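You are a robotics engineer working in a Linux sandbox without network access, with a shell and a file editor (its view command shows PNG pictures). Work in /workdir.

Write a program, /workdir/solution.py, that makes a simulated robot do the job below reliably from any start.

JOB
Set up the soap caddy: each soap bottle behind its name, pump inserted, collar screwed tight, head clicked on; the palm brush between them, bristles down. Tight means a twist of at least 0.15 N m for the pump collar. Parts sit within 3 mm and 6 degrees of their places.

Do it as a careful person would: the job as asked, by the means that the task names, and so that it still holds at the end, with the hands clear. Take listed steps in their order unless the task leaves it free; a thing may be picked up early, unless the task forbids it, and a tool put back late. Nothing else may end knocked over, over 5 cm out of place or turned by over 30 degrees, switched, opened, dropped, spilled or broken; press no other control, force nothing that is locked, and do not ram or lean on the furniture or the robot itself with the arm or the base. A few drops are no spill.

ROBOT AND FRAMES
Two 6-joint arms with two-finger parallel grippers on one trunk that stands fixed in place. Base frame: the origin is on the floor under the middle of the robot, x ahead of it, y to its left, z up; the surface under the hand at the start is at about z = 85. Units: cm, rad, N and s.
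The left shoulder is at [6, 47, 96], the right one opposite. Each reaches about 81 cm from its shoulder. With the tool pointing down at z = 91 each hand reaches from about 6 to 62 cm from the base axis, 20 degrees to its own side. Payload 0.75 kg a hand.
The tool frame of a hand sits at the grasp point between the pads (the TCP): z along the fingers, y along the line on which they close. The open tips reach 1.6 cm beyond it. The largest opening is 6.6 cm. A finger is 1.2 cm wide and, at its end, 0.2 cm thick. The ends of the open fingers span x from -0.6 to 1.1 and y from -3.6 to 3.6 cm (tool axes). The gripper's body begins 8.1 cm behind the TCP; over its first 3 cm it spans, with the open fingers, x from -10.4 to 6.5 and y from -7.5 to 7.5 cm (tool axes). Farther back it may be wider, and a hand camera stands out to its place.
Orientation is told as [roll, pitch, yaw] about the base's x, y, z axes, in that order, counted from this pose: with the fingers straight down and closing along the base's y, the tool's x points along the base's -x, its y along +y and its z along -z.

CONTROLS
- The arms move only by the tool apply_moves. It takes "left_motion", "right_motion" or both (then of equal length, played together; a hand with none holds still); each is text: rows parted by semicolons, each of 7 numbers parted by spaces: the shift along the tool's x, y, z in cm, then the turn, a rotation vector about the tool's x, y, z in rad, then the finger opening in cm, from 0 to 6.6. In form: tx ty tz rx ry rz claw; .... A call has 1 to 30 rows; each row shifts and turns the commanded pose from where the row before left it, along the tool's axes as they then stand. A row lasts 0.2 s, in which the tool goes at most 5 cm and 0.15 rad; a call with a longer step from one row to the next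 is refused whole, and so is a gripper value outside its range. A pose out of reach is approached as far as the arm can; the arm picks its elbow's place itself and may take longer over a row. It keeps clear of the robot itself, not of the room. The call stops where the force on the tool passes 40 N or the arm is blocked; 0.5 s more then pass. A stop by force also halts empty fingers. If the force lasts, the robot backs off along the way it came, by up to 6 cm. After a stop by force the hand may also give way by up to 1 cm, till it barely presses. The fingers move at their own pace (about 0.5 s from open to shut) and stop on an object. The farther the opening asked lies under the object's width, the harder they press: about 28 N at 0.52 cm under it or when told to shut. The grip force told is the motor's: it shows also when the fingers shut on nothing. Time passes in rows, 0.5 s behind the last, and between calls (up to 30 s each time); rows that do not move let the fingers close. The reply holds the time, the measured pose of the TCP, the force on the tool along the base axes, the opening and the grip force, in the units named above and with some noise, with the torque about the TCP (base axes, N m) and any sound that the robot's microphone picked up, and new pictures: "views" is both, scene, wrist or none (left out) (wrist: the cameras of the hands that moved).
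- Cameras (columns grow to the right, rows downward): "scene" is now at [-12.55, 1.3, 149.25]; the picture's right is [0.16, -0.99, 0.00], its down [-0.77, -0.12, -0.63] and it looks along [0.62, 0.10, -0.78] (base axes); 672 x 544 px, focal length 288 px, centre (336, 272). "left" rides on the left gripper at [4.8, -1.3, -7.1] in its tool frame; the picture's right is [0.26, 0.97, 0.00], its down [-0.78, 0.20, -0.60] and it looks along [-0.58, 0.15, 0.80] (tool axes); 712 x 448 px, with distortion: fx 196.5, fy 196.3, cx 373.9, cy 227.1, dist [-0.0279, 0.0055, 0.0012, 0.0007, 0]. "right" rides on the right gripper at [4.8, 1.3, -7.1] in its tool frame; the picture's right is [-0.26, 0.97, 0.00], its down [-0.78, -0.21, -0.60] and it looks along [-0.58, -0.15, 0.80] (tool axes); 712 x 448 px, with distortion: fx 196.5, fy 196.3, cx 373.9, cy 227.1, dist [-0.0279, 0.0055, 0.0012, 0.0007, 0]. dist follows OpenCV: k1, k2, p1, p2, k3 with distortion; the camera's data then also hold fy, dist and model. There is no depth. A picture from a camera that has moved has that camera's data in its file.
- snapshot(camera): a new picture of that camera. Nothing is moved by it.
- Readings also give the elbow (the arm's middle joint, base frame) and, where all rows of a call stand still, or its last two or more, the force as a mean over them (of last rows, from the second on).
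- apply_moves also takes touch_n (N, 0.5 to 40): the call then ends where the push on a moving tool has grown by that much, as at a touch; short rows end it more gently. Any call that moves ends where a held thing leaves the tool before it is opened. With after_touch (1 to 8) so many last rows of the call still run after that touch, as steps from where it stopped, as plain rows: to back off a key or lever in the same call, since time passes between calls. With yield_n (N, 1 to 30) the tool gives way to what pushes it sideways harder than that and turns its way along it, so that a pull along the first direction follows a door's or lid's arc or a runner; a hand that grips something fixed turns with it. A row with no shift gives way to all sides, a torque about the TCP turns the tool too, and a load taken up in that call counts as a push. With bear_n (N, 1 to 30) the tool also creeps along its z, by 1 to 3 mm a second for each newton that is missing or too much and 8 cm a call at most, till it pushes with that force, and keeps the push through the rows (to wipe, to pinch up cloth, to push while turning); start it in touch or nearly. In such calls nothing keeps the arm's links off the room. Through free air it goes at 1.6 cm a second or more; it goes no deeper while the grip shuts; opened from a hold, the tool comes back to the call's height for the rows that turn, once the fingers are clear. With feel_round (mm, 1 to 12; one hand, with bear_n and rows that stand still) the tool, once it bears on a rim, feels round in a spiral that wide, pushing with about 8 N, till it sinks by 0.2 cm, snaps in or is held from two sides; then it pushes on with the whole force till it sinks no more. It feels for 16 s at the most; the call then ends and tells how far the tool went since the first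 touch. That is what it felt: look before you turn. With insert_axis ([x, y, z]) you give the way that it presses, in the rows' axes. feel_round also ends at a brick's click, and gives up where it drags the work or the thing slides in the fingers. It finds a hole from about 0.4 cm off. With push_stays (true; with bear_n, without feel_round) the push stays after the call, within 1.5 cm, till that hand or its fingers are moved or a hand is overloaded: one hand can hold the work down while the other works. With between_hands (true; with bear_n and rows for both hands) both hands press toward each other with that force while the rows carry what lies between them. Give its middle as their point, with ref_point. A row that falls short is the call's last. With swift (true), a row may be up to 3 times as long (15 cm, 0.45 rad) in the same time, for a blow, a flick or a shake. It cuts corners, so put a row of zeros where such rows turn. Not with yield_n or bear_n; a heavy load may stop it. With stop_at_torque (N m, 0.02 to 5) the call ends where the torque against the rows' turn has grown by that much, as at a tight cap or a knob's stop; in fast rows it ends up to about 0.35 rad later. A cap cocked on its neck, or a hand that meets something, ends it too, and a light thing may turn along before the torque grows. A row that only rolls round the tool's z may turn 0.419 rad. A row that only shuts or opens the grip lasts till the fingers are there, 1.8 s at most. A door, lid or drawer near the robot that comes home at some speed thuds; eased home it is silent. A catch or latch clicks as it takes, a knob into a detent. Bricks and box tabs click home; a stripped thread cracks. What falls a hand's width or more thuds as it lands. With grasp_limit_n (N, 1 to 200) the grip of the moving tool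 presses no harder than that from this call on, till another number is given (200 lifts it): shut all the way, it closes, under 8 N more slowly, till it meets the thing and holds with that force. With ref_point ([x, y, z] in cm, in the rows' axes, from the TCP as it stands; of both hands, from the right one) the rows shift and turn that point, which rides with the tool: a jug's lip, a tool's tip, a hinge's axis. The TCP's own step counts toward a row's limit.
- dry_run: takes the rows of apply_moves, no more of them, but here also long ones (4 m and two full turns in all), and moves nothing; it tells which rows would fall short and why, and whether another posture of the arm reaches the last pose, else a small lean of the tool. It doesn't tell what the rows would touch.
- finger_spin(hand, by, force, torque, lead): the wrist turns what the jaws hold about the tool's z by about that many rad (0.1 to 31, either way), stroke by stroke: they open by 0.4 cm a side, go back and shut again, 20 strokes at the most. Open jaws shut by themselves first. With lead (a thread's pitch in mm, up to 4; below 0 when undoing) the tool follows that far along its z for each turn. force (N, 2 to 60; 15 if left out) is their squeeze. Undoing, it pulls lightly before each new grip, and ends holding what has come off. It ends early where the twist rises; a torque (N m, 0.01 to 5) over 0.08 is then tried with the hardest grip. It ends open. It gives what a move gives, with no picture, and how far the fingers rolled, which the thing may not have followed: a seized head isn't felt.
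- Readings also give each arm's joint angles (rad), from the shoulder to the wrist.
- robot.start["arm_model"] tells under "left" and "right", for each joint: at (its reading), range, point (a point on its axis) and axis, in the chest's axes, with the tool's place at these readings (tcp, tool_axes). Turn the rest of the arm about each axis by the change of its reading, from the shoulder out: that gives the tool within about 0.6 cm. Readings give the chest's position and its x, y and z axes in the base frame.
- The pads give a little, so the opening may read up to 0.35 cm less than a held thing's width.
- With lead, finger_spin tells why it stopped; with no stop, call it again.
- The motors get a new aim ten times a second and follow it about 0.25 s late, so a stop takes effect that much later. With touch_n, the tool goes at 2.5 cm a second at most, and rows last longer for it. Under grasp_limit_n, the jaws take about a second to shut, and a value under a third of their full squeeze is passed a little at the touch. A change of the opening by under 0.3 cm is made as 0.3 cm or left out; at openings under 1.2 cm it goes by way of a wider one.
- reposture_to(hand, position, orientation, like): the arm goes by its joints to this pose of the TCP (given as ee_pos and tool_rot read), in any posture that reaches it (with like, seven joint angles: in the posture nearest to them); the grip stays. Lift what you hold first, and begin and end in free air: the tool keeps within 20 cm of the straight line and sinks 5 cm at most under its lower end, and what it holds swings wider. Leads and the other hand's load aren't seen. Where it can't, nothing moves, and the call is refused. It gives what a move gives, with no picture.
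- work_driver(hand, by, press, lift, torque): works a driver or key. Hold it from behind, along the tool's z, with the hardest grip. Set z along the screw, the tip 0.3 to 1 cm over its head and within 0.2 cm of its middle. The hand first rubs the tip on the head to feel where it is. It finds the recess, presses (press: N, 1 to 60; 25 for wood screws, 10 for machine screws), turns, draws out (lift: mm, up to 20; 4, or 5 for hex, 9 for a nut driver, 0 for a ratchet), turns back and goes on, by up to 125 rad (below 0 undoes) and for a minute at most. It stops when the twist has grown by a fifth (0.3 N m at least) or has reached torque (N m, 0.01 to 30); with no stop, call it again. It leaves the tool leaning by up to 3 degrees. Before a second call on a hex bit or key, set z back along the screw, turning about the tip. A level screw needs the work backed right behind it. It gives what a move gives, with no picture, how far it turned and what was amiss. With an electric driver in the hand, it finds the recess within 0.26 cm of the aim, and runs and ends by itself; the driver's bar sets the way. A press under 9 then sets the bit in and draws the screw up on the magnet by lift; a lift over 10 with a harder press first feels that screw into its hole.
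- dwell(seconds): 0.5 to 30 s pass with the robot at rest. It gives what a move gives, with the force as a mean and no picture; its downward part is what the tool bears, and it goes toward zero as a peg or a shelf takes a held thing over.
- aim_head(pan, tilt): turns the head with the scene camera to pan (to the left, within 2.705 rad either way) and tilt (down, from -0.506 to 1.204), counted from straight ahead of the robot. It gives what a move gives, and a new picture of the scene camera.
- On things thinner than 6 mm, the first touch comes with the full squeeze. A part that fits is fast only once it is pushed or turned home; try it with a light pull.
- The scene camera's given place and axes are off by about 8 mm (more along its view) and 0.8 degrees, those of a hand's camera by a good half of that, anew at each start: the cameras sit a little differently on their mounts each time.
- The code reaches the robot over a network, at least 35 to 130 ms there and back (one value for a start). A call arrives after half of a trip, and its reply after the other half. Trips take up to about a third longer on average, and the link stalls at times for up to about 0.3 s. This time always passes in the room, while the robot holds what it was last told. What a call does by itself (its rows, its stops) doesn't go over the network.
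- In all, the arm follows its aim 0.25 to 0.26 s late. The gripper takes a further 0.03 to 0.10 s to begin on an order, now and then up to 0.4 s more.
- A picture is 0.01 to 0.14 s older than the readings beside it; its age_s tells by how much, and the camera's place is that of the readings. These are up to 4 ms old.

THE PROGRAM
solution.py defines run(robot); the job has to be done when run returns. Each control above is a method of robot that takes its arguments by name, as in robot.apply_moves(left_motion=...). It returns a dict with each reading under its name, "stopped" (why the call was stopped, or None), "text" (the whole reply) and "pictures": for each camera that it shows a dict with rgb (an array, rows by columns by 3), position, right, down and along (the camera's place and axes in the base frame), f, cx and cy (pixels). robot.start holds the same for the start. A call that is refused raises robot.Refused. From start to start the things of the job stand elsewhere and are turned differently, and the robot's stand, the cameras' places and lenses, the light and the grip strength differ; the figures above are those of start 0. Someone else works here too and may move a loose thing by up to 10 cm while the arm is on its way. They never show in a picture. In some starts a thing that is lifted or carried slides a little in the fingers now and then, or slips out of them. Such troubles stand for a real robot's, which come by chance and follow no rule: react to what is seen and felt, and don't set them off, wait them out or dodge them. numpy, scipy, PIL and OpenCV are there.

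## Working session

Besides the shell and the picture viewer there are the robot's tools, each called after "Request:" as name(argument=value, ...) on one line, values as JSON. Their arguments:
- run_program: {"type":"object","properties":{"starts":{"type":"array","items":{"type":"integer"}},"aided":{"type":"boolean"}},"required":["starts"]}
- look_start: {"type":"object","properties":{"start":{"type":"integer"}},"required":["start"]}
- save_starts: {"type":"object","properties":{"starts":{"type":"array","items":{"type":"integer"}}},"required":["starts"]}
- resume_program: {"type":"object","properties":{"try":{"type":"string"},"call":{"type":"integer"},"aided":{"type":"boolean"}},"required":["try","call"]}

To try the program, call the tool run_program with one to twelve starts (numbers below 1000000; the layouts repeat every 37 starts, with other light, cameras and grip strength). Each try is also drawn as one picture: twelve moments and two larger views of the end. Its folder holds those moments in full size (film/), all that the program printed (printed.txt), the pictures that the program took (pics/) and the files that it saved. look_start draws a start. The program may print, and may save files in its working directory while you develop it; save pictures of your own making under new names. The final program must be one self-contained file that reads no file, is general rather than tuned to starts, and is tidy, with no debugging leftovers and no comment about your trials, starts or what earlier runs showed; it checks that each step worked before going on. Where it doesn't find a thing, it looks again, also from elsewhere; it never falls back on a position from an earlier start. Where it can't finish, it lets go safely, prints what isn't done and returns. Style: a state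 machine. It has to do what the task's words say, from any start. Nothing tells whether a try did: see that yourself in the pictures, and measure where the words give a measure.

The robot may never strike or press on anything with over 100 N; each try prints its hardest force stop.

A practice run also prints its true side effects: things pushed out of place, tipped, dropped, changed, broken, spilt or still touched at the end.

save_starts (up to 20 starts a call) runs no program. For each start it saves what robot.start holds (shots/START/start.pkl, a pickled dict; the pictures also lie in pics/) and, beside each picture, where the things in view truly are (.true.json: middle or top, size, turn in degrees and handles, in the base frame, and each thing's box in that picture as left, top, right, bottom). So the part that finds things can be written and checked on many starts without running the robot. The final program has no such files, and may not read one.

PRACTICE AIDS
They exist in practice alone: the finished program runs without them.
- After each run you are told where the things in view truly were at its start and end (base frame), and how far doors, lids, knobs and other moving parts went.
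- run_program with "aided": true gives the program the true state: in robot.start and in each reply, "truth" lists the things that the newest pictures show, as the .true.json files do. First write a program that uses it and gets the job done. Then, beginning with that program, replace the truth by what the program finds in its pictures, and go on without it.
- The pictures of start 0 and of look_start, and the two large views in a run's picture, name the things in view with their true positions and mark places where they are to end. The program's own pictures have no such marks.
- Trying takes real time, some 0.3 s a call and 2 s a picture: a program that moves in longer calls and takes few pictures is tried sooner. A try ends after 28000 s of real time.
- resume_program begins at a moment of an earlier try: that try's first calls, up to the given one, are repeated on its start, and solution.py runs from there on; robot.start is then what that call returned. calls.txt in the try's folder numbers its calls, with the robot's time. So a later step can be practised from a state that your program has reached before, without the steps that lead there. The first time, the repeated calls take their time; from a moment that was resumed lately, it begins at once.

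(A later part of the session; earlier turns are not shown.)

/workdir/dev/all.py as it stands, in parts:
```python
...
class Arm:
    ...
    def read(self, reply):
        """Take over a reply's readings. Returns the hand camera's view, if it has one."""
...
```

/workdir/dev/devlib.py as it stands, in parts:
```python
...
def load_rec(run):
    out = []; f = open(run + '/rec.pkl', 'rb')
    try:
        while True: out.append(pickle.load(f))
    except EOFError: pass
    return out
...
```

View /workdir/dev/g.png

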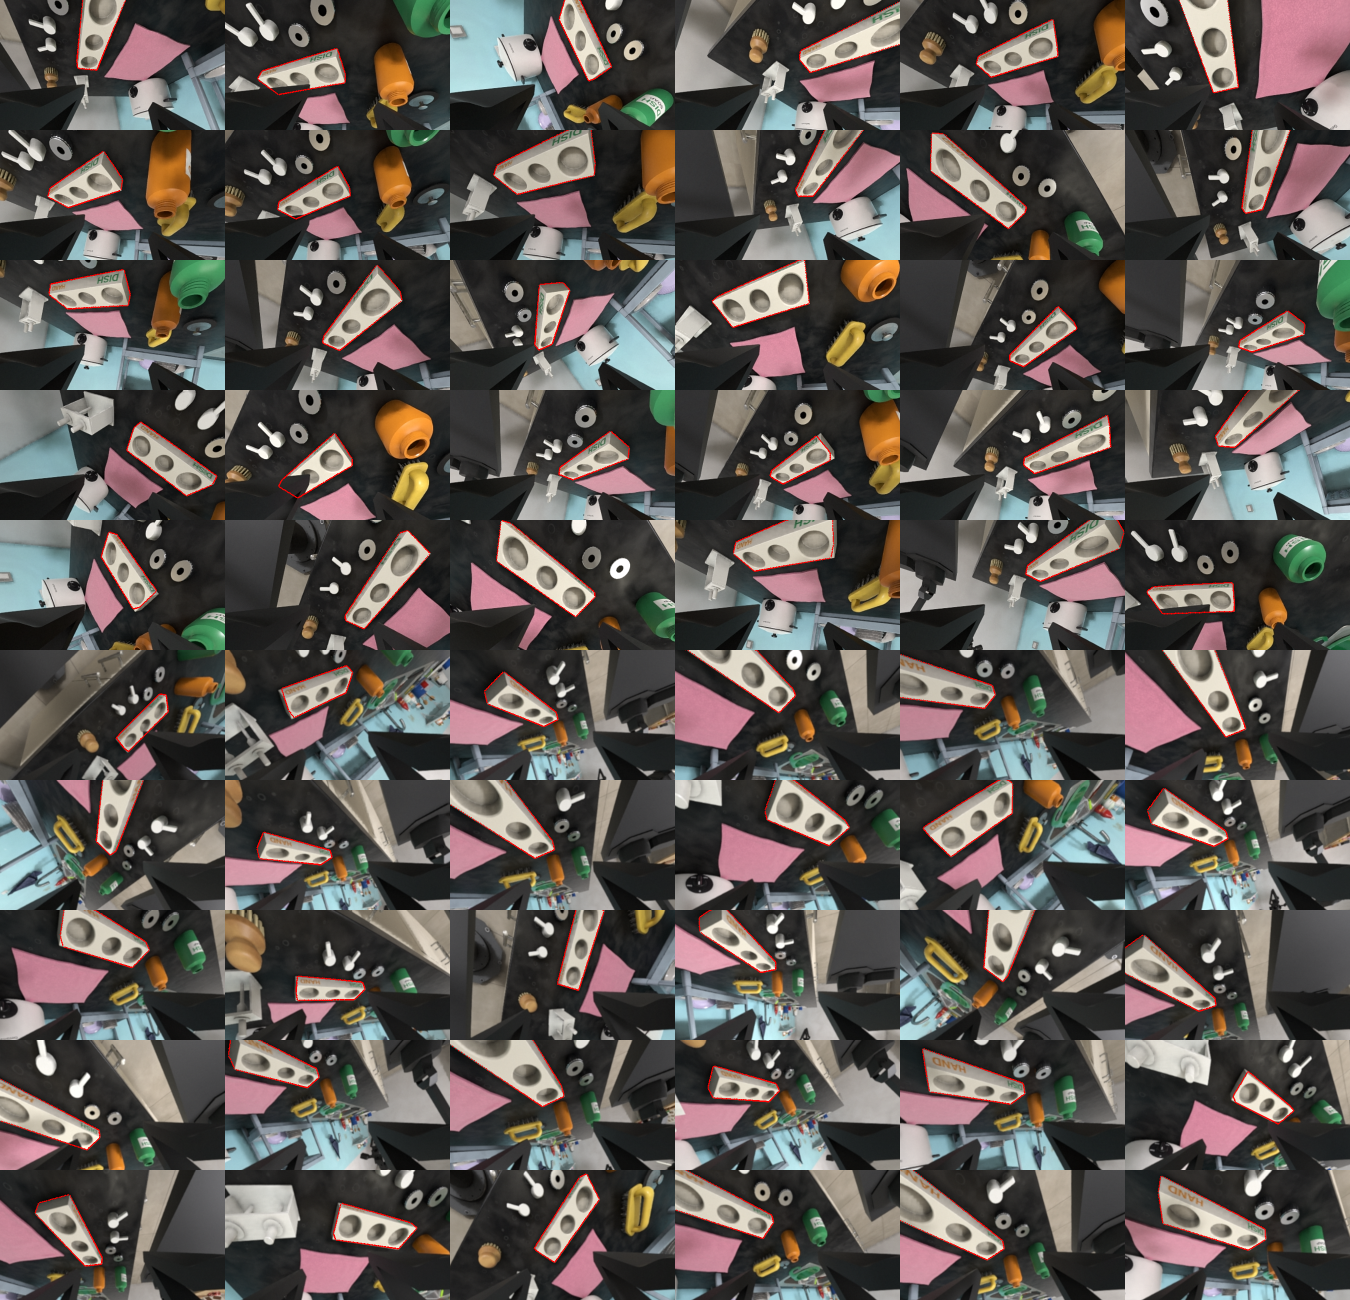

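```bash
cd /workdir && ls -la . src dev runs && cat src/a_geometry.py
```

```text
.:
total 64
drwxr-xr-x  9 agent agent  4096 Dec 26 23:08 .
drwxr-xr-x 22 root  root   4096 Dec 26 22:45 ..
drwxr-xr-x  2 agent agent  4096 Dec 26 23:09 __pycache__
drwxr-xr-x  2 agent agent  4096 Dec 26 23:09 dev
drwxr-xr-x  2 agent agent  4096 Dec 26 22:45 pics
drwxr-xr-x 12 agent agent  4096 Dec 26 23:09 runs
drwxr-xr-x 39 agent agent  4096 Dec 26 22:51 shots
-rw-r--r--  1 agent agent 27538 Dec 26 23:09 solution.py
drwxr-xr-x  2 agent agent  4096 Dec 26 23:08 src
drwxr-xr-x  3 agent agent  4096 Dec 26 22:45 start0

dev:
total 6264
drwxr-xr-x 2 agent agent    4096 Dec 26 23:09 .
drwxr-xr-x 9 agent agent    4096 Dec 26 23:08 ..
-rw-r--r-- 1 agent agent   26811 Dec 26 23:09 all.py
-rwxr-xr-x 1 agent agent     162 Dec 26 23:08 build.sh
-rw-r--r-- 1 agent agent    1197 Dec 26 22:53 cam.py
-rw-r--r-- 1 agent agent    2868 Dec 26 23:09 devlib.py
-rw-r--r-- 1 agent agent     727 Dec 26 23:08 e1.py
-rw-r--r-- 1 agent agent 2881012 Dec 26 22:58 g.png
-rw-r--r-- 1 agent agent 1496370 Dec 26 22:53 g2.png
-rw-r--r-- 1 agent agent    1022 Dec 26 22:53 grid.py
-rw-r--r-- 1 agent agent    1407 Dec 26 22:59 kin.py
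-rw-r--r-- 1 agent agent    1649 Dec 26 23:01 lib0.py
-rw-r--r-- 1 agent agent 1911750 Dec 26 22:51 m1.png
-rw-r--r-- 1 agent agent     629 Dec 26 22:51 mont.py
-rw-r--r-- 1 agent agent     768 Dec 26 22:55 reach.py
-rw-r--r-- 1 agent agent     989 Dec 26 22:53 t1.py
-rw-r--r-- 1 agent agent    1086 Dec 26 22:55 t2.py
-rw-r--r-- 1 agent agent    2452 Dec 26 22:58 t3.py
-rw-r--r-- 1 agent agent    2282 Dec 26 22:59 t4.py
-rw-r--r-- 1 agent agent    1453 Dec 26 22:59 t5.py
-rw-r--r-- 1 agent agent    3353 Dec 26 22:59 t6.py
-rw-r--r-- 1 agent agent     553 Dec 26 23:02 t7.py
-rw-r--r-- 1 agent agent    3465 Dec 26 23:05 t8.py
-rw-r--r-- 1 agent agent     909 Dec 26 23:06 t9.py
-rw-r--r-- 1 agent agent     634 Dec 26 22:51 tab.py
-rw-r--r-- 1 agent agent    2719 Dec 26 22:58 vis.py

runs:
total 48
drwxr-xr-x 12 agent agent 4096 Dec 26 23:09 .
drwxr-xr-x  9 agent agent 4096 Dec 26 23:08 ..
drwxr-xr-x  3 agent agent 4096 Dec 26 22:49 002_start1
drwxr-xr-x  4 agent agent 4096 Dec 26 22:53 004_start1
drwxr-xr-x  4 agent agent 4096 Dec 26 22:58 005_start1
drwxr-xr-x  4 agent agent 4096 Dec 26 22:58 005_start11
drwxr-xr-x  4 agent agent 4096 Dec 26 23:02 006_start1
drwxr-xr-x  4 agent agent 4096 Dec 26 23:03 007_start1
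drwxr-xr-x  4 agent agent 4096 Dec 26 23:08 008_start1
drwxr-xr-x  4 agent agent 4096 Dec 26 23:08 008_start11
drwxr-xr-x  4 agent agent 4096 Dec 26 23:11 009_start1
drwxr-xr-x  4 agent agent 4096 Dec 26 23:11 009_start11

src:
total 36
drwxr-xr-x 2 agent agent 4096 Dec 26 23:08 .
drwxr-xr-x 9 agent agent 4096 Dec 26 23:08 ..
-rw-r--r-- 1 agent agent 5882 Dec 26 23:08 a_geometry.py
-rw-r--r-- 1 agent agent 9917 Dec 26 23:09 b_arm.py
-rw-r--r-- 1 agent agent 8144 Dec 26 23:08 c_calib.py
import cv2
import numpy as np
from scipy.spatial.transform import Rotation

UP = np.array([0.0, 0.0, 1.0])
TOOL_DOWN = np.diag([-1.0, 1.0, -1.0])
COUNTER = 85.0


# ---------------------------------------------------------------- geometry

def turn(vector):
    """Rotation matrix of a rotation vector."""
    return cv2.Rodrigues(np.array(vector, float))[0]


def turn_vector(matrix):
    return Rotation.from_matrix(matrix).as_rotvec()


def about_z(angle):
    return turn([0.0, 0.0, angle])


def leaning(heading, lean, roll=0.0):
    """Tool axes with the fingers leaning from straight down toward a heading."""
    return about_z(heading) @ turn([0.0, -lean, 0.0]) @ TOOL_DOWN @ about_z(roll)


def unit(vector):
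    return vector / (np.linalg.norm(vector, axis=-1, keepdims=True) + 1e-12)


def wrap(angle):
    return (angle + np.pi) % (2 * np.pi) - np.pi


def norm(vector):
    return float(np.linalg.norm(vector))


def cross(a, b):
    a, b = np.asarray(a), np.asarray(b)
    return a[..., [1, 2, 0]] * b[..., [2, 0, 1]] - a[..., [2, 0, 1]] * b[..., [1, 2, 0]]


def sample(image, pixels):
    """Bilinear image values at an array of pixel positions."""
    flat = pixels.reshape(-1, 2).astype(np.float32)
    count = len(flat)
    grid = np.resize(flat, (count // 1024 + 1, 1024, 2))
    values = cv2.remap(image, grid[..., 0], grid[..., 1], cv2.INTER_LINEAR,
                       borderMode=cv2.BORDER_REPLICATE)
    return values.reshape((-1,) + image.shape[2:])[:count].reshape(pixels.shape[:-1] + image.shape[2:])


class View:
    """One picture with its lens and the best known pose of its camera."""

    def __init__(self, picture):
        self.rgb = picture["rgb"]
        self.position = np.array(picture["position"], float)
        axes = np.array([picture["right"], picture["down"], picture["along"]], float).T
        self.axes = Rotation.from_matrix(axes).as_matrix()
        self.focal = np.array([picture["f"], picture.get("fy", picture["f"])], float)
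        self.centre = np.array([picture["cx"], picture["cy"]], float) - 0.5
        self.distortion = np.array(picture.get("dist", np.zeros(5)), float)
        self.colour = cv2.GaussianBlur(self.rgb.astype(np.float32), (0, 0), 0.7)
        self.free = np.zeros(self.rgb.shape[:2], np.float32)
        self.free[4:-4, 4:-4] = 1.0
        self.arm = self.joints = self.gap = None

    def local(self, points):
        return (np.asarray(points, float) - self.position) @ self.axes

    def pixels(self, local):
        depth = np.maximum(local[..., 2], 0.3)
        x, y = np.clip(local[..., 0] / depth, -3, 3), np.clip(local[..., 1] / depth, -3, 3)
        k1, k2, p1, p2, k3 = self.distortion
        r2 = x * x + y * y
        gain = 1 + r2 * (k1 + r2 * (k2 + r2 * k3))
        u = x * gain + 2 * p1 * x * y + p2 * (r2 + 2 * x * x)
        v = y * gain + p1 * (r2 + 2 * y * y) + 2 * p2 * x * y
        return np.stack([u, v], -1) * self.focal + self.centre

    def project(self, points):
        return self.pixels(self.local(points))

    def rays(self, pixels):
        lens = np.array([[self.focal[0], 0, self.centre[0]], [0, self.focal[1], self.centre[1]], [0, 0, 1]])
        flat = cv2.undistortPointsIter(np.asarray(pixels, float).reshape(-1, 1, 2), lens,
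                                       self.distortion, None, None, (3, 30, 1e-5)).reshape(-1, 2)
        return np.c_[flat, np.ones(len(flat))] @ self.axes.T

    def on_level(self, pixels, height):
        """Where the pixels' rays meet the level plane at this height."""
        rays = self.rays(pixels)
        return self.position + rays * ((height - self.position[2]) / np.minimum(rays[:, 2], -1e-6))[:, None]

    def sees(self, points):
        return (sample(self.free, self.project(points)) > 0.99) & (self.local(points)[..., 2] > 1)

    def outline(self, points, tangents, outward):
        """Pixels of points on an outline, and its outward normals in the picture."""
        pixels = self.project(points)
        along = self.project(points + 0.02 * tangents) - pixels
        normals = unit(np.c_[along[:, 1], -along[:, 0]])
        side = ((self.project(points + 0.02 * outward) - pixels) * normals).sum(1)
        return pixels, normals * np.where(side < 0, -1.0, 1.0)[:, None]


def find_edges(image, pixels, normals, reach):
    """Strongest fall of the image along each normal: the edge pixels and their contrast."""
    steps = np.arange(-reach - 1.5, reach + 1.51, 0.5)
    profile = sample(image, pixels[:, None] + steps[None, :, None] * normals[:, None])
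    fall, steps = profile[:, :-4] - profile[:, 4:], steps[2:-2]
    best = np.argmax(fall[:, 1:-1] * np.exp(-0.5 * (steps[1:-1] / reach) ** 2), 1) + 1
    before, peak, after = (fall[np.arange(len(pixels)), best + k] for k in (-1, 0, 1))
    shift = steps[best] + 0.25 * np.clip((before - after) / np.minimum(before - 2 * peak + after, -1e-6), -2, 2)
    return pixels + shift[:, None] * normals, peak * ((peak >= before) & (peak >= after))


def box_outline(eye, centre, axes, half, step=0.4):
    """Points, tangents and outward directions of a box's silhouette as seen from the eye."""
    eye, half = axes.T @ (eye - centre), np.array(half)
    points, tangents, outward = [], [], []
    for a in range(3):
        b, c = (a + 1) % 3, (a + 2) % 3
        along = np.arange(-half[a] + step, half[a] - step / 2, step)
        for sign_b, sign_c in ((-1, -1), (-1, 1), (1, -1), (1, 1)):
            if (sign_b * eye[b] > half[b]) != (sign_c * eye[c] > half[c]):
                out = np.zeros((len(along), 3))
                out[:, b], out[:, c] = sign_b, sign_c
                points.append(out * half + along[:, None] * np.eye(3)[a])
                tangents.append(np.tile(np.eye(3)[a], (len(along), 1)))
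                outward.append(out)
    return np.vstack(points) @ axes.T + centre, np.vstack(tangents) @ axes.T, np.vstack(outward) @ axes.T
```

```bash
cd /workdir && cat src/b_arm.py src/c_calib.py
```

```text
# ---------------------------------------------------------------- arms

MOVING_JOINTS = [0, 1, 3, 4, 5, 6]
JOINT_PLAY = np.radians([0.32, 0.72, 0.40, 0.14, 0.14, 0.16])
LEAST_ELBOW = 0.45
OPEN = 6.6


class Arm:
    """Kinematics and motion of one arm. Poses are true poses; joints are as the motors read them."""

    def __init__(self, robot, name):
        self.robot, self.name = robot, name
        start, model = robot.start, robot.start["arm_model"][name]
        origin = np.array(start["chest position"])
        chest = Rotation.from_matrix(np.array(start["chest axes"]).T).as_matrix()
        self.zero = np.array(model["at"])[MOVING_JOINTS]
        self.limits = np.array(model["range"])[MOVING_JOINTS]
        self.pivots = np.array(model["point"])[MOVING_JOINTS] @ chest.T + origin
        self.hinges = unit(np.array(model["axis"])[MOVING_JOINTS] @ chest.T)
        self.tcp = chest @ model["tcp"] + origin
        self.tool = chest @ Rotation.from_matrix(np.array(model["tool_axes"]).T).as_matrix()
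        self.shoulder = self.pivots[1]
        self.side = float(np.sign(self.shoulder[1]))
        view = View(start["pictures"][name])
        self.given_mount = self.tool.T @ (view.position - self.tcp), self.tool.T @ view.axes
        # Joint offsets, shift of the arm's foot, shift and turn of the camera on its mount.
        self.errors = np.zeros(15)
        self.opening = OPEN
        self.lag = np.zeros(6)
        self.read(start)

    # Kinematics

    def chain(self, joints):
        """The TCP's pose and the joints' pivots and axes for exact joint angles."""
        rotation, shift = np.eye(3), np.zeros(3)
        pivots, hinges = np.empty((6, 3)), np.empty((6, 3))
        for k in range(6):
            pivots[k], hinges[k] = rotation @ self.pivots[k] + shift, rotation @ self.hinges[k]
            rotation = rotation @ turn(self.hinges[k] * (joints[k] - self.zero[k]))
            shift = pivots[k] - rotation @ self.pivots[k]
        return rotation @ self.tcp + shift, rotation @ self.tool, pivots, hinges

    def true_chain(self, joints):
        point, axes, pivots, hinges = self.chain(joints + self.errors[:6])
        return point + self.errors[6:9], axes, pivots + self.errors[6:9], hinges

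    def pose(self, joints=None):
        return self.true_chain(self.joints if joints is None else joints)[:2]

    def mount(self):
        return self.given_mount[0] + self.errors[9:12], turn(self.errors[12:15]) @ self.given_mount[1]

    def camera_pose(self, joints):
        (point, axes), (offset, rotation) = self.pose(joints), self.mount()
        return point + axes @ offset, axes @ rotation

    def descend(self, chain, point, axes, seed, stiffness, heading_weight):
        """Damped least squares from the seed toward a pose. Returns the joints and what is left."""
        joints, weights = seed.copy(), np.array([1, 1, 1, 20, 20, heading_weight])
        for _ in range(40):
            at, at_axes, pivots, hinges = chain(joints)
            error = np.r_[point - at, cv2.Rodrigues(axes @ at_axes.T)[0].ravel()]
            jacobian = np.vstack([cross(hinges, at - pivots).T, hinges.T]) * weights[:, None]
            step = np.linalg.solve(jacobian.T @ jacobian + (stiffness ** 2 + 0.05) * np.eye(6),
                                   jacobian.T @ (error * weights) + stiffness ** 2 * (seed - joints))
            joints = joints + step / max(1.0, np.abs(step).max() / 0.3)
            if np.abs(step).max() < 1e-4:
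                break
        return joints, error

    def solve(self, point, axes, seed=None):
        """Joints near the seed that bring the TCP to a pose, or None where it is out of reach."""
        seed = self.joints if seed is None else seed
        joints, error = self.descend(self.true_chain, point, axes, seed, 0.3, 6.0)
        within = (joints > self.limits[:, 0] + 0.08).all() and (joints < self.limits[:, 1] - 0.08).all()
        close = norm(error[:3]) < 0.05 and norm(error[3:5]) < 0.004 and abs(error[5]) < 0.05
        return joints if within and close and joints[2] > LEAST_ELBOW else None

    def heading_to(self, point):
        return float(np.arctan2(*(point - self.shoulder)[1::-1]))

    def distance_to(self, point):
        return norm((point - self.shoulder)[:2])

    def posture(self, point, axes):
        """Joints for a pose with the elbow up and the wrist not flipped, or None."""
        wrist = point - norm(self.tcp - self.pivots[4]) * axes[:, 2]
        if norm(wrist - self.shoulder) > 62:
            return None
        seed = np.array([0.0, 0.1, 1.4, 0.0, 1.0, 0.0])
        seed[0] = self.zero[0] + self.hinges[0, 2] * wrap(self.heading_to(wrist) - self.heading_to(self.pivots[4]))
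        for _ in range(2):
            seed = self.descend(self.true_chain, point, axes, seed, 0.5, 20.0)[0]
        if abs(seed[3]) > 2.0:
            seed[3:] = wrap(seed[3] + np.pi), -seed[4], wrap(seed[5] + np.pi)
        return self.solve(point, axes, seed)

    def line(self, point, axes=None, seed=None, step=1.0):
        """Joint path along a straight line to a pose, or None."""
        joints = self.joints if seed is None else seed
        at, at_axes = self.pose(joints)
        rotation = np.zeros(3) if axes is None else turn_vector(axes @ at_axes.T)
        count = int(max(1, np.ceil(norm(point - at) / step), np.ceil(norm(rotation) / 0.1)))
        path = []
        for share in np.arange(1, count + 1) / count:
            joints = self.solve(at + share * (point - at), turn(share * rotation) @ at_axes, joints)
            if joints is None:
                return None
            path.append(joints)
        return path

    def sweep(self, goal, seed=None, step=3.5):
        """Joint path that turns all joints evenly to the goal."""
        seed = self.joints if seed is None else seed
        poses = [self.pose(seed + share * (goal - seed)) for share in np.linspace(0, 1, 7)]
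        size = max(max(norm(b[0] - a[0]) / step, norm(turn_vector(b[1] @ a[1].T)) / 0.11)
                   for a, b in zip(poses, poses[1:]))
        count = int(max(1, np.ceil(6 * size), np.ceil(np.abs(goal - seed).max() / 0.15)))
        return [seed + (goal - seed) * k / count for k in range(1, count + 1)]

    # Readings

    def read(self, reply):
        """Take over a reply's readings. Returns the hand camera's view, if it has one."""
        self.reply, name = reply, self.name
        self.gap = reply[name + "_finger_gap"]
        self.force = np.array(reply.get(name + "_mean force", reply[name + "_wrist_force"]))
        point = np.array(reply[name + "_ee_pos"])
        axes = Rotation.from_euler("xyz", reply[name + "_tool_rot"]).as_matrix() @ TOOL_DOWN
        picture = (reply.get("pictures") or {}).get(name)
        view = View(picture) if picture else None
        if view:
            axes = view.axes @ self.given_mount[1].T
            point = view.position - axes @ self.given_mount[0]
        angles = np.array(reply[name + "_joint angles"])[MOVING_JOINTS]
        self.joints = self.descend(self.chain, point, axes, angles, 2.0, 20.0)[0]
        if view:
            view.arm, view.joints, view.gap = self, self.joints, self.gap
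            view.position, view.axes = self.camera_pose(self.joints)
            mask_fingers(view)
        return view

    def look(self):
        still = {self.name + "_motion": f"0 0 0 0 0 0 {self.opening:.2f}"}
        return self.read(self.robot.apply_moves(**still, views="wrist"))

    # Motion

    def rows(self, aims, openings):
        """Rows that take the command through these joint angles."""
        point, axes = self.chain(self.joints + self.lag)[:2]
        rows = []
        for aim, opening in zip(aims, openings):
            next_point, next_axes = self.chain(aim)[:2]
            rotation = turn_vector(axes.T @ next_axes)
            count = int(max(1, np.ceil(norm(next_point - point) / 4.8), np.ceil(norm(rotation) / 0.145)))
            for k in range(count):
                shift = (axes @ turn(rotation * k / count)).T @ (next_point - point) / count
                rows.append(" ".join(f"{value:.5f}" for value in (*shift, *rotation / count, opening)))
            point, axes = next_point, next_axes
        return rows

    def send(self, rows, **options):
        for first in range(0, len(rows), 30):
            motion = {self.name + "_motion": ";".join(rows[first:first + 30])}
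            self.read(self.robot.apply_moves(**motion, **options))
            if self.reply["stopped"]:
                break
        return self.reply["stopped"]

    def follow(self, path, opening=None, rest=0, **options):
        """Run along a joint path, leading each joint by its play. Returns why it stopped, or None."""
        self.opening = self.opening if opening is None else opening
        at, lag, aims = self.joints.copy(), self.lag.copy(), []
        for joints in path:
            moves = np.abs(joints - at) > 0.0008
            lag = np.where(moves, np.sign(joints - at) * JOINT_PLAY, lag)
            at = np.where(moves, joints, at)
            aims.append(at + lag)
        aims += [aims[-1]] * rest
        stopped = self.send(self.rows(aims, [self.opening] * len(aims)), **options)
        self.lag = np.zeros(6) if stopped else np.clip(aims[-1] - self.joints, -JOINT_PLAY, JOINT_PLAY)
        return stopped

    def settle(self, point, axes, tolerance=0.08, tries=6):
        """Creep up on a pose till the readings agree with it."""
        for _ in range(tries):
            at, at_axes = self.pose()
            goal = self.solve(point, axes)
            if goal is None or (norm(at - point) < tolerance and norm(turn_vector(axes @ at_axes.T)[:2]) < 0.01):
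                break
            self.follow([goal], rest=1)
        return norm(self.pose()[0] - point)

    def grip(self, opening, **options):
        self.opening = opening
        self.send([f"0 0 0 0 0 0 {opening:.2f}"] * 3, **options)


# ---------------------------------------------------------------- calibration

CADDY_HALF = np.array([10.98, 3.49, 1.39])
CADDY_MIDDLE = COUNTER + 1.55
ERROR_SPREAD = np.r_[[0.02, 0.015, 0.015, 0.04, 0.04, 0.04], [1.0] * 3, [0.4, 0.4, 0.7], [0.008] * 3]


def mask_fingers(view):
    polygons = {'left': [[(0,150),(200,165),(335,155),(330,200),(230,448),(0,448)],[(440,185),(520,235),(712,310),(712,448),(470,448)]],
    'right':[[(0,300),(200,250),(325,185),(310,330),(250,448),(0,448)],[(420,150),(712,140),(712,448),(550,448)]]}
    for polygon in polygons[view.arm.name]:
        cv2.fillPoly(view.free, [np.int32(polygon)], 0)


def caddy_outline(view, caddy, step=0.4):
    return box_outline(view.position, np.r_[caddy[:2], CADDY_MIDDLE], about_z(caddy[2]), CADDY_HALF, step)


def edge_rows(view, image, outline, reach, contrast):
    """Match an outline to edges. Returns the points, their misfit in pixels and its gradient in space."""
    points = outline[0]
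    pixels, normals = view.outline(*outline)
    edges, strength = find_edges(image, pixels, normals, reach)
    seen = view.sees(points)
    good = seen & (strength > contrast) & (sample(view.free, edges) > 0.99)
    points, pixels, normals, edges = points[good], pixels[good], normals[good], edges[good]
    gradient = np.stack([((view.project(points + 0.01 * axis) - pixels) * normals).sum(1) * 100
                         for axis in np.eye(3)], 1)
    return points, ((pixels - edges) * normals).sum(1), gradient, int(seen.sum())


def robust_weights(misfit, scale):
    return 1.0 / (1.0 + (misfit / scale) ** 2)


def lock_on_caddy(view, caddy, spread):
    """Turn and shift a view's camera till the caddy's outline lies on its edges. Returns the share that fits."""
    green = view.colour[..., 1]
    soft = cv2.GaussianBlur(green, (0, 0), 2.0)
    slope = np.dstack([cv2.Sobel(soft, -1, 1, 0), cv2.Sobel(soft, -1, 0, 1)]) * view.free[..., None]
    outline = caddy_outline(view, caddy, 0.6)
    normals, local = view.outline(*outline)[1], view.local(outline[0])
    angles = np.arange(-spread, spread + 1e-6, 0.012)
    turns = np.array([turn([a, b, 0]) for a in angles for b in angles])
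    scores = np.clip(-(sample(slope, view.pixels(local @ turns)) * normals).sum(-1), -10, 70).sum(1)
    view.axes = view.axes @ turns[np.argmax(scores)]
    origin, share = view.position.copy(), 0.0
    for reach in (9, 7, 5, 4, 3, 2, 2):
        points, misfit, gradient, seen = edge_rows(view, green, caddy_outline(view, caddy), reach, 18)
        jacobian = -np.c_[gradient, cross(points - view.position, gradient)]
        weighted = jacobian.T * robust_weights(misfit, reach / 3)
        prior = np.diag([2.0] * 3 + [100.0] * 3)
        step = -np.linalg.solve(weighted @ jacobian + prior, weighted @ misfit + prior @ np.r_[view.position - origin, 0, 0, 0])
        view.position, view.axes = view.position + step[:3], turn(step[3:]) @ view.axes
        share = (np.abs(misfit) < 1).sum() / max(seen, 60)
    return share


def error_jacobian(view, points, gradient):
    """How the misfit of points that stand in the room changes with the arm's errors."""
    _, axes, pivots, hinges = view.arm.true_chain(view.joints)
    joints = np.stack([(cross(hinge, points - pivot) * gradient).sum(1) for pivot, hinge in zip(pivots, hinges)], 1)
    return -np.c_[joints, gradient, gradient @ axes, cross(points - view.position, gradient) @ axes]


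class Calibration:
    """Finds both arms' errors and the caddy's place from hand-camera views of the caddy."""

    def __init__(self, arms, caddy):
        self.arms, self.views = arms, []
        self.caddy, self.first_caddy = caddy.copy(), caddy.copy()
        self.bias = np.zeros(2)

    def place_camera(self, view):
        view.position, view.axes = view.arm.camera_pose(view.joints)

    def add(self, view):
        """Take in a view if the caddy shows in it."""
        known = sum(other.arm is view.arm for other in self.views)
        if lock_on_caddy(view, self.caddy, 0.2 if known < 2 else 0.1 if known < 5 else 0.04) < 0.55:
            return False
        points = caddy_outline(view, self.caddy)[0]
        view.anchors = points, view.project(points)
        self.views.append(view)
        for reach in (None, None, None, 3, 2, 1.5):
            self.adjust(reach)
        return True

    def rows(self, view, reach):
        if reach:
            return edge_rows(view, view.colour[..., 1], caddy_outline(view, self.caddy), reach, 18)[:3]
        points, pixels = view.anchors
        at = view.project(points)
        gradient = np.stack([(view.project(points + 0.01 * axis) - at) * 100 for axis in np.eye(3)], 2)
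        return np.repeat(points, 2, 0), (at - pixels).ravel(), gradient.reshape(-1, 3)

    def adjust(self, reach):
        """One Gauss-Newton step over all views, against the edges or against each view's own fit."""
        spread = np.r_[ERROR_SPREAD, 0.3, ERROR_SPREAD, 0.3, 1.5, 1.5, 0.03]
        state = np.r_[self.arms[0].errors, self.bias[0], self.arms[1].errors, self.bias[1], self.caddy - self.first_caddy]
        normal, pull = np.diag(spread ** -2.0), state / spread ** 2
        self.fits = []
        for view in self.views:
            self.place_camera(view)
            index = self.arms.index(view.arm)
            points, misfit, gradient = self.rows(view, reach)
            jacobian = np.zeros((len(points), 35))
            jacobian[:, 16 * index:16 * index + 15] = error_jacobian(view, points, gradient)
            if reach:
                misfit = misfit + self.bias[index]
                jacobian[:, 16 * index + 15] = 1
                jacobian[:, 32:] = np.c_[gradient[:, :2], cross(points - np.r_[self.caddy[:2], 0], gradient)[:, 2]]
            weighted = jacobian.T * robust_weights(misfit, reach / 3 if reach else 4.0) * (2.0 if reach else 0.1)
            normal, pull = normal + weighted @ jacobian, pull + weighted @ misfit
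            self.fits.append((int((np.abs(misfit) < 1).sum()), float(np.sqrt(np.mean(misfit ** 2)))))
        step = -np.linalg.solve(normal, pull)
        self.covariance = np.linalg.inv(normal)
        for index, arm in enumerate(self.arms):
            arm.errors = arm.errors + step[16 * index:16 * index + 15]
            self.bias[index] += step[16 * index + 15]
        self.caddy = self.caddy + step[32:]
        for view in self.views:
            self.place_camera(view)


GRIPPER_BOX = np.array([[x, y, z] for x in (-10.4, 6.5) for y in (-7.5, 7.5) for z in (-8.1, -14)] + [[0, 3.6, 1.6], [0, -3.6, 1.6]])


def lowest(arm, joints):
    point, axes = arm.pose(joints)
    return (GRIPPER_BOX @ axes.T + point)[:, 2].min()


def calibration_postures(arm, caddy, count):
    """Well spread postures from which the hand camera sees the caddy past the fingers."""
    middle, random, found = np.r_[caddy[:2], CADDY_MIDDLE], np.random.default_rng(0), []
    for _ in range(4000):
        point = np.r_[middle[:2] + random.uniform([-22, -10], [3, 18]) * [1, arm.side], COUNTER + random.uniform(18, 25)]
        axes = leaning(arm.heading_to(point) + random.uniform(-0.7, 0.7), random.uniform(0, 1.1),
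                       random.choice([0, 1, -1]) * random.uniform(0, 1.6))
        offset, rotation = arm.mount()
        x, y, z = (middle - point - axes @ offset) @ axes @ rotation
        if point[0] < 22 or z < 5 or abs(x) > 0.6 * z or not -0.85 * z < y < -0.35 * z:
            continue
        joints = arm.posture(point, axes)
        if joints is not None and lowest(arm, joints) > COUNTER + 16 and abs(joints[3]) < 1.3 and joints[4] > 0.3:
            found.append(joints)
            if len(found) == 120:
                break
    found = np.array(found)
    scaled = found / found.std(0)
    chosen = [int(np.argmin(np.linalg.norm(scaled - scaled.mean(0), axis=1)))]
    while len(chosen) < count:
        chosen.append(int(np.argmax(np.linalg.norm(scaled[:, None] - scaled[chosen], axis=2).min(1))))
    ordered = [chosen.pop(0)]
    while chosen:
        ordered.append(min(chosen, key=lambda k: np.abs(found[k] - found[ordered[-1]]).max()))
        chosen.remove(ordered[-1])
    return found[ordered]
```

```bash
cd /workdir && cat dev/devlib.py dev/build.sh dev/e1.py dev/grid.py; ls runs/009_start1 runs/009_start1/pics | head -100; tail -30 runs/009_start1/calls.txt | cut -c1-200
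```

```text
import pickle, time
np.set_printoptions(precision=3, suppress=True, linewidth=170)
def log(*a): print(*a, file=open('log.txt', 'a'))
class Rec:
    def __init__(s, robot):
        s._r = robot; s.start = robot.start; s.Refused = robot.Refused; s.n = 0; s.f = open('rec.pkl', 'wb'); s.dump('start', {}, robot.start)
    def dump(s, name, kw, rep):
        r = dict(rep); r['pictures'] = {c: {k: v for k, v in p.items() if k != 'rgb'} for c, p in (rep.get('pictures') or {}).items()}
        pickle.dump((s.n, name, kw, r), s.f); s.f.flush()
    def __getattr__(s, name):
        def call(**kw):
            rep = getattr(s._r, name)(**kw); s.n += 1; s.dump(name, kw, rep); s.last = rep
            return rep
        return call
def things(rep, name):
    return sorted([t for t in rep['truth'] if name in t['name']], key=lambda t: -t['centre'][1])
def park(arm):
    p = np.array([30, 42 * arm.side, 116.])
    at, ax = arm.pose()
    if at[2] < 110:
        path = arm.line(np.r_[at[:2], 110], step=3)
        if path: arm.follow(path)
    arm.follow(arm.sweep(arm.posture(p, leaning(arm.heading_to(p), 0.3))))
def quick_calibration(robot, n):
    arms = [Arm(robot, 'left'), Arm(robot, 'right')]
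    t = things(robot.start, 'caddy')[0]
    cal = Calibration(arms, np.r_[t['centre'][:2], np.radians(t['yaw'])])
    for a in arms: park(a)
    for a in arms:
        for q in calibration_postures(a, cal.caddy, n):
            a.follow(a.sweep(q))
            t0 = time.time(); ok = cal.add(a.look()); log(robot.n, a.name, ok, cal.fits[-1], a.errors, '%.1f' % (time.time() - t0))
        park(a)
    log(cal.fits, cal.caddy, cal.first_caddy, cal.bias); log(np.sqrt(np.diag(cal.covariance)))
    # express in the true frame
    d = cal.first_caddy - cal.caddy
    for a in arms:
        c = np.r_[cal.caddy[:2], 0]; s = a.shoulder + a.errors[6:9]
        a.errors[6:9] += about_z(d[2]) @ (s - c) + c + np.r_[d[:2], 0] - s; a.errors[0] += d[2] * a.hinges[0, 2]
    cal.caddy = cal.first_caddy.copy()
    save_state(arms, cal.caddy)
    return arms, cal
def save_state(arms, extra=None, name='state.pkl'):
    pickle.dump(([{k: v for k, v in a.__dict__.items() if k not in ('robot', 'reply')} for a in arms], extra), open(name, 'wb'))
def load_state(robot, path):
    st, extra = pickle.load(open(path, 'rb')); arms = []
    for d in st:
        a = Arm.__new__(Arm); a.__dict__.update(d); a.robot = robot; arms.append(a)
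        if robot: a.read(robot.start)
    return arms, extra
def load_rec(run):
    out = []; f = open(run + '/rec.pkl', 'rb')
    try:
        while True: out.append(pickle.load(f))
    except EOFError: pass
    return out
def rec_reply(run, entry):
    n, name, kw, rep = entry; rep = dict(rep)
    rep['pictures'] = {c: dict(p, rgb=cv2.imread(f'{run}/pics/{n:03d}_{c}.png')[..., ::-1].copy()) for c, p in rep['pictures'].items()}
    return rep
#!/bin/bash
# build.sh [experiment file]
cd /workdir; cat src/*.py dev/devlib.py > dev/all.py; cat dev/all.py $1 > solution.py; python3 -m py_compile solution.py
def run(robot):
    robot = Rec(robot)
    (L, R), cal = quick_calibration(robot, 20)
    for a in (L, R):
        p = np.array([35, 20 * a.side, 118.])
        for lean, hd in ((1.1, 0.),):
            a.follow(a.sweep(a.posture(p, leaning(hd, lean))), rest=2)
            for g in (6.6, 5.2, 3.4, 2.4, 1.3, 0):
                a.grip(g); a.look(); log('finger', robot.n, a.name, a.gap)
            a.grip(6.6)
        park(a)
    p = np.array([32, 0, 118.])
    R.follow(R.sweep(R.posture(p + [-8, -14, 0], leaning(.6, 1.0))), rest=2)
    L.grip(3.4)
    for hd in (-1.0, -1.0 + np.pi / 2, -1.0 - np.pi / 2):
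        L.follow(L.sweep(L.posture(p + [6, 8, -6], leaning(hd, 0))), rest=2)
        R.look(); log('side', robot.n)
import sys,cv2,numpy as np,os
# grid.py out cols scale [crop=x0,y0,x1,y1] [rot] files...
out,cols,sc=sys.argv[1],int(sys.argv[2]),float(sys.argv[3]);fs=sys.argv[4:]
crop=None;rot=False;gam=1
while fs[0].startswith(('crop=','rot','gam=')):
    if fs[0].startswith('crop='): crop=list(map(int,fs[0][5:].split(',')))
    elif fs[0].startswith('gam='): gam=float(fs[0][4:])
    else: rot=True
    fs=fs[1:]
ims=[]
for f in fs:
    im=cv2.imread(f)
    if crop: im=im[crop[1]:crop[3],crop[0]:crop[2]]
    if rot and 'scene' not in f: im=im[::-1,::-1]
    if gam!=1: im=(255*(im/255.)**gam).astype(np.uint8)
    im=cv2.resize(im,None,fx=sc,fy=sc,interpolation=cv2.INTER_CUBIC if sc>1 else cv2.INTER_AREA)
    cv2.putText(im,os.path.basename(f)[:-4],(3,14),0,.5,(0,255,255),1)
    ims.append(im)
H=max(i.shape[0] for i in ims);W=max(i.shape[1] for i in ims)
G=np.zeros((H*((len(ims)+cols-1)//cols),W*cols,3),np.uint8)
for k,i in enumerate(ims): G[k//cols*H:k//cols*H+i.shape[0],k%cols*W:k%cols*W+i.shape[1]]=i
cv2.imwrite(out,G)
runs/009_start1:
calls.txt
film
film.png
log.txt
pics
printed.txt
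rec.pkl
solution.py
state.pkl

runs/009_start1/pics:
000_left.json
000_left.png
000_right.json
000_right.png
000_scene.json
000_scene.png
006_left.json
006_left.png
009_left.json
009_left.png
011_left.json
011_left.png
014_left.json
014_left.png
016_left.json
016_left.png
019_left.json
019_left.png
021_left.json
021_left.png
024_left.json
024_left.png
026_left.json
026_left.png
029_left.json
029_left.png
031_left.json
031_left.png
034_left.json
034_left.png
037_left.json
037_left.png
039_left.json
039_left.png
042_left.json
042_left.png
044_left.json
044_left.png
047_left.json
047_left.png
049_left.json
049_left.png
052_left.json
052_left.png
054_left.json
054_left.png
060_right.json
060_right.png
062_right.json
062_right.png
064_right.json
064_right.png
067_right.json
067_right.png
070_right.json
070_right.png
072_right.json
072_right.png
075_right.json
075_right.png
077_right.json
077_right.png
080_right.json
080_right.png
082_right.json
082_right.png
085_right.json
085_right.png
087_right.json
087_right.png
090_right.json
090_right.png
093_right.json
093_right.png
095_right.json
095_right.png
097_right.json
097_right.png
100_right.json
100_right.png
102_right.json
102_right.png
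105_right.json
105_right.png
107_right.json
107_right.png
112_left.json
112_left.png
89 151.1 s apply_moves
90 152.4 s apply_moves
91 153.2 s apply_moves
92 154.6 s apply_moves
93 155.3 s apply_moves
94 156.7 s apply_moves
95 157.4 s apply_moves
96 158.6 s apply_moves
97 159.4 s apply_moves
98 160.7 s apply_moves
99 161.5 s apply_moves
100 163.1 s apply_moves
101 166.0 s apply_moves
102 169.4 s apply_moves
103 170.5 s apply_moves
104 171.3 s apply_moves
105 172.7 s apply_moves
106 173.4 s apply_moves
107 174.8 s apply_moves
108 175.6 s apply_moves
109 177.0 s apply_moves
110 177.7 s apply_moves
111 179.1 s apply_moves
112 179.8 s apply_moves
113 181.2 s apply_moves
114 182.0 s apply_moves
115 183.6 s apply_moves
116 186.5 s apply_moves
117 190.1 s apply_moves
118 191.4 s apply_moves
```

```bash
cd /workdir && python3 - <<'E'
import re
s=open('dev/devlib.py').read()
i=s.index('def load_rec')
s=s[:i]+'''def load_rec(run):
    import glob, os
    out = []; f = open(run + '/rec.pkl', 'rb')
    try:
        while True: out.append(pickle.load(f))
    except EOFError: pass
    files = {c: sorted(glob.glob(f'{run}/pics/*_{c}.png'), key=lambda p: int(os.path.basename(p).split('_')[0])) for c in ('left', 'right', 'scene')}
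    used = dict.fromkeys(files, 0)
    for n, name, kw, rep in out:
        for c, p in rep['pictures'].items():
            p['file'] = files[c][used[c]] if used[c] < len(files[c]) else None; used[c] += 1
    return out
def rec_reply(entry):
    n, name, kw, rep = entry; rep = dict(rep)
    rep['pictures'] = {c: dict(p, rgb=cv2.imread(p['file'])[..., ::-1].copy()) for c, p in rep['pictures'].items()}
    return rep
'''
open('dev/devlib.py','w').write(s)
E
dev/build.sh dev/e1.py; cd dev; python3 - <<'E'
from all import *
r=load_rec('../runs/009_start1')
for e in r[-40:]:
    if e[3]['pictures']: print(e[0],[ (p['file'][-13:]) for p in e[3]['pictures'].values()], e[3]['left_finger_gap'], e[3]['right_finger_gap'])
E
```

```text
79 ['100_right.png'] 6.59 6.59
81 ['102_right.png'] 6.59 6.59
83 ['105_right.png'] 6.59 6.59
85 ['107_right.png'] 6.59 6.59
89 ['/112_left.png'] 6.59 6.59
91 ['/114_left.png'] 5.21 6.59
93 ['/117_left.png'] 3.4 6.59
95 ['/119_left.png'] 2.4 6.59
97 ['/121_left.png'] 1.3 6.59
99 ['/123_left.png'] 0.0 6.59
104 ['129_right.png'] 6.59 6.59
106 ['132_right.png'] 6.59 5.21
108 ['134_right.png'] 6.59 3.4
110 ['136_right.png'] 6.59 2.4
112 ['138_right.png'] 6.59 1.3
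114 ['140_right.png'] 6.59 0.0
```

```bash
cd /workdir && cat runs/009_start1/printed.txt | tail -8; tail -3 runs/009_start1/log.txt; ls runs/009_start11/pics | tail -4; P=runs/009_start1/pics; python3 dev/grid.py dev/g.png 3 0.9 gam=.6 $P/112_left.png $P/117_left.png $P/123_left.png $P/129_right.png $P/134_right.png $P/140_right.png
```

```text
  File "solution.py", line 577, in run
    L.follow(L.sweep(L.posture(p + [6, 8, -6], leaning(hd, 0))), rest=2)
             ~~~~~~~^^^^^^^^^^^^^^^^^^^^^^^^^^^^^^^^^^^^^^^^^^^
  File "solution.py", line 256, in sweep
    poses = [self.pose(seed + share * (goal - seed)) for share in np.linspace(0, 1, 7)]
                                       ~~~~~^~~~~~
TypeError: unsupported operand type(s) for -: 'NoneType' and 'float'
finger 110 right 2.4
finger 112 right 1.3
finger 114 right 0.0
137_right.json
137_right.png
139_right.json
139_right.png
```

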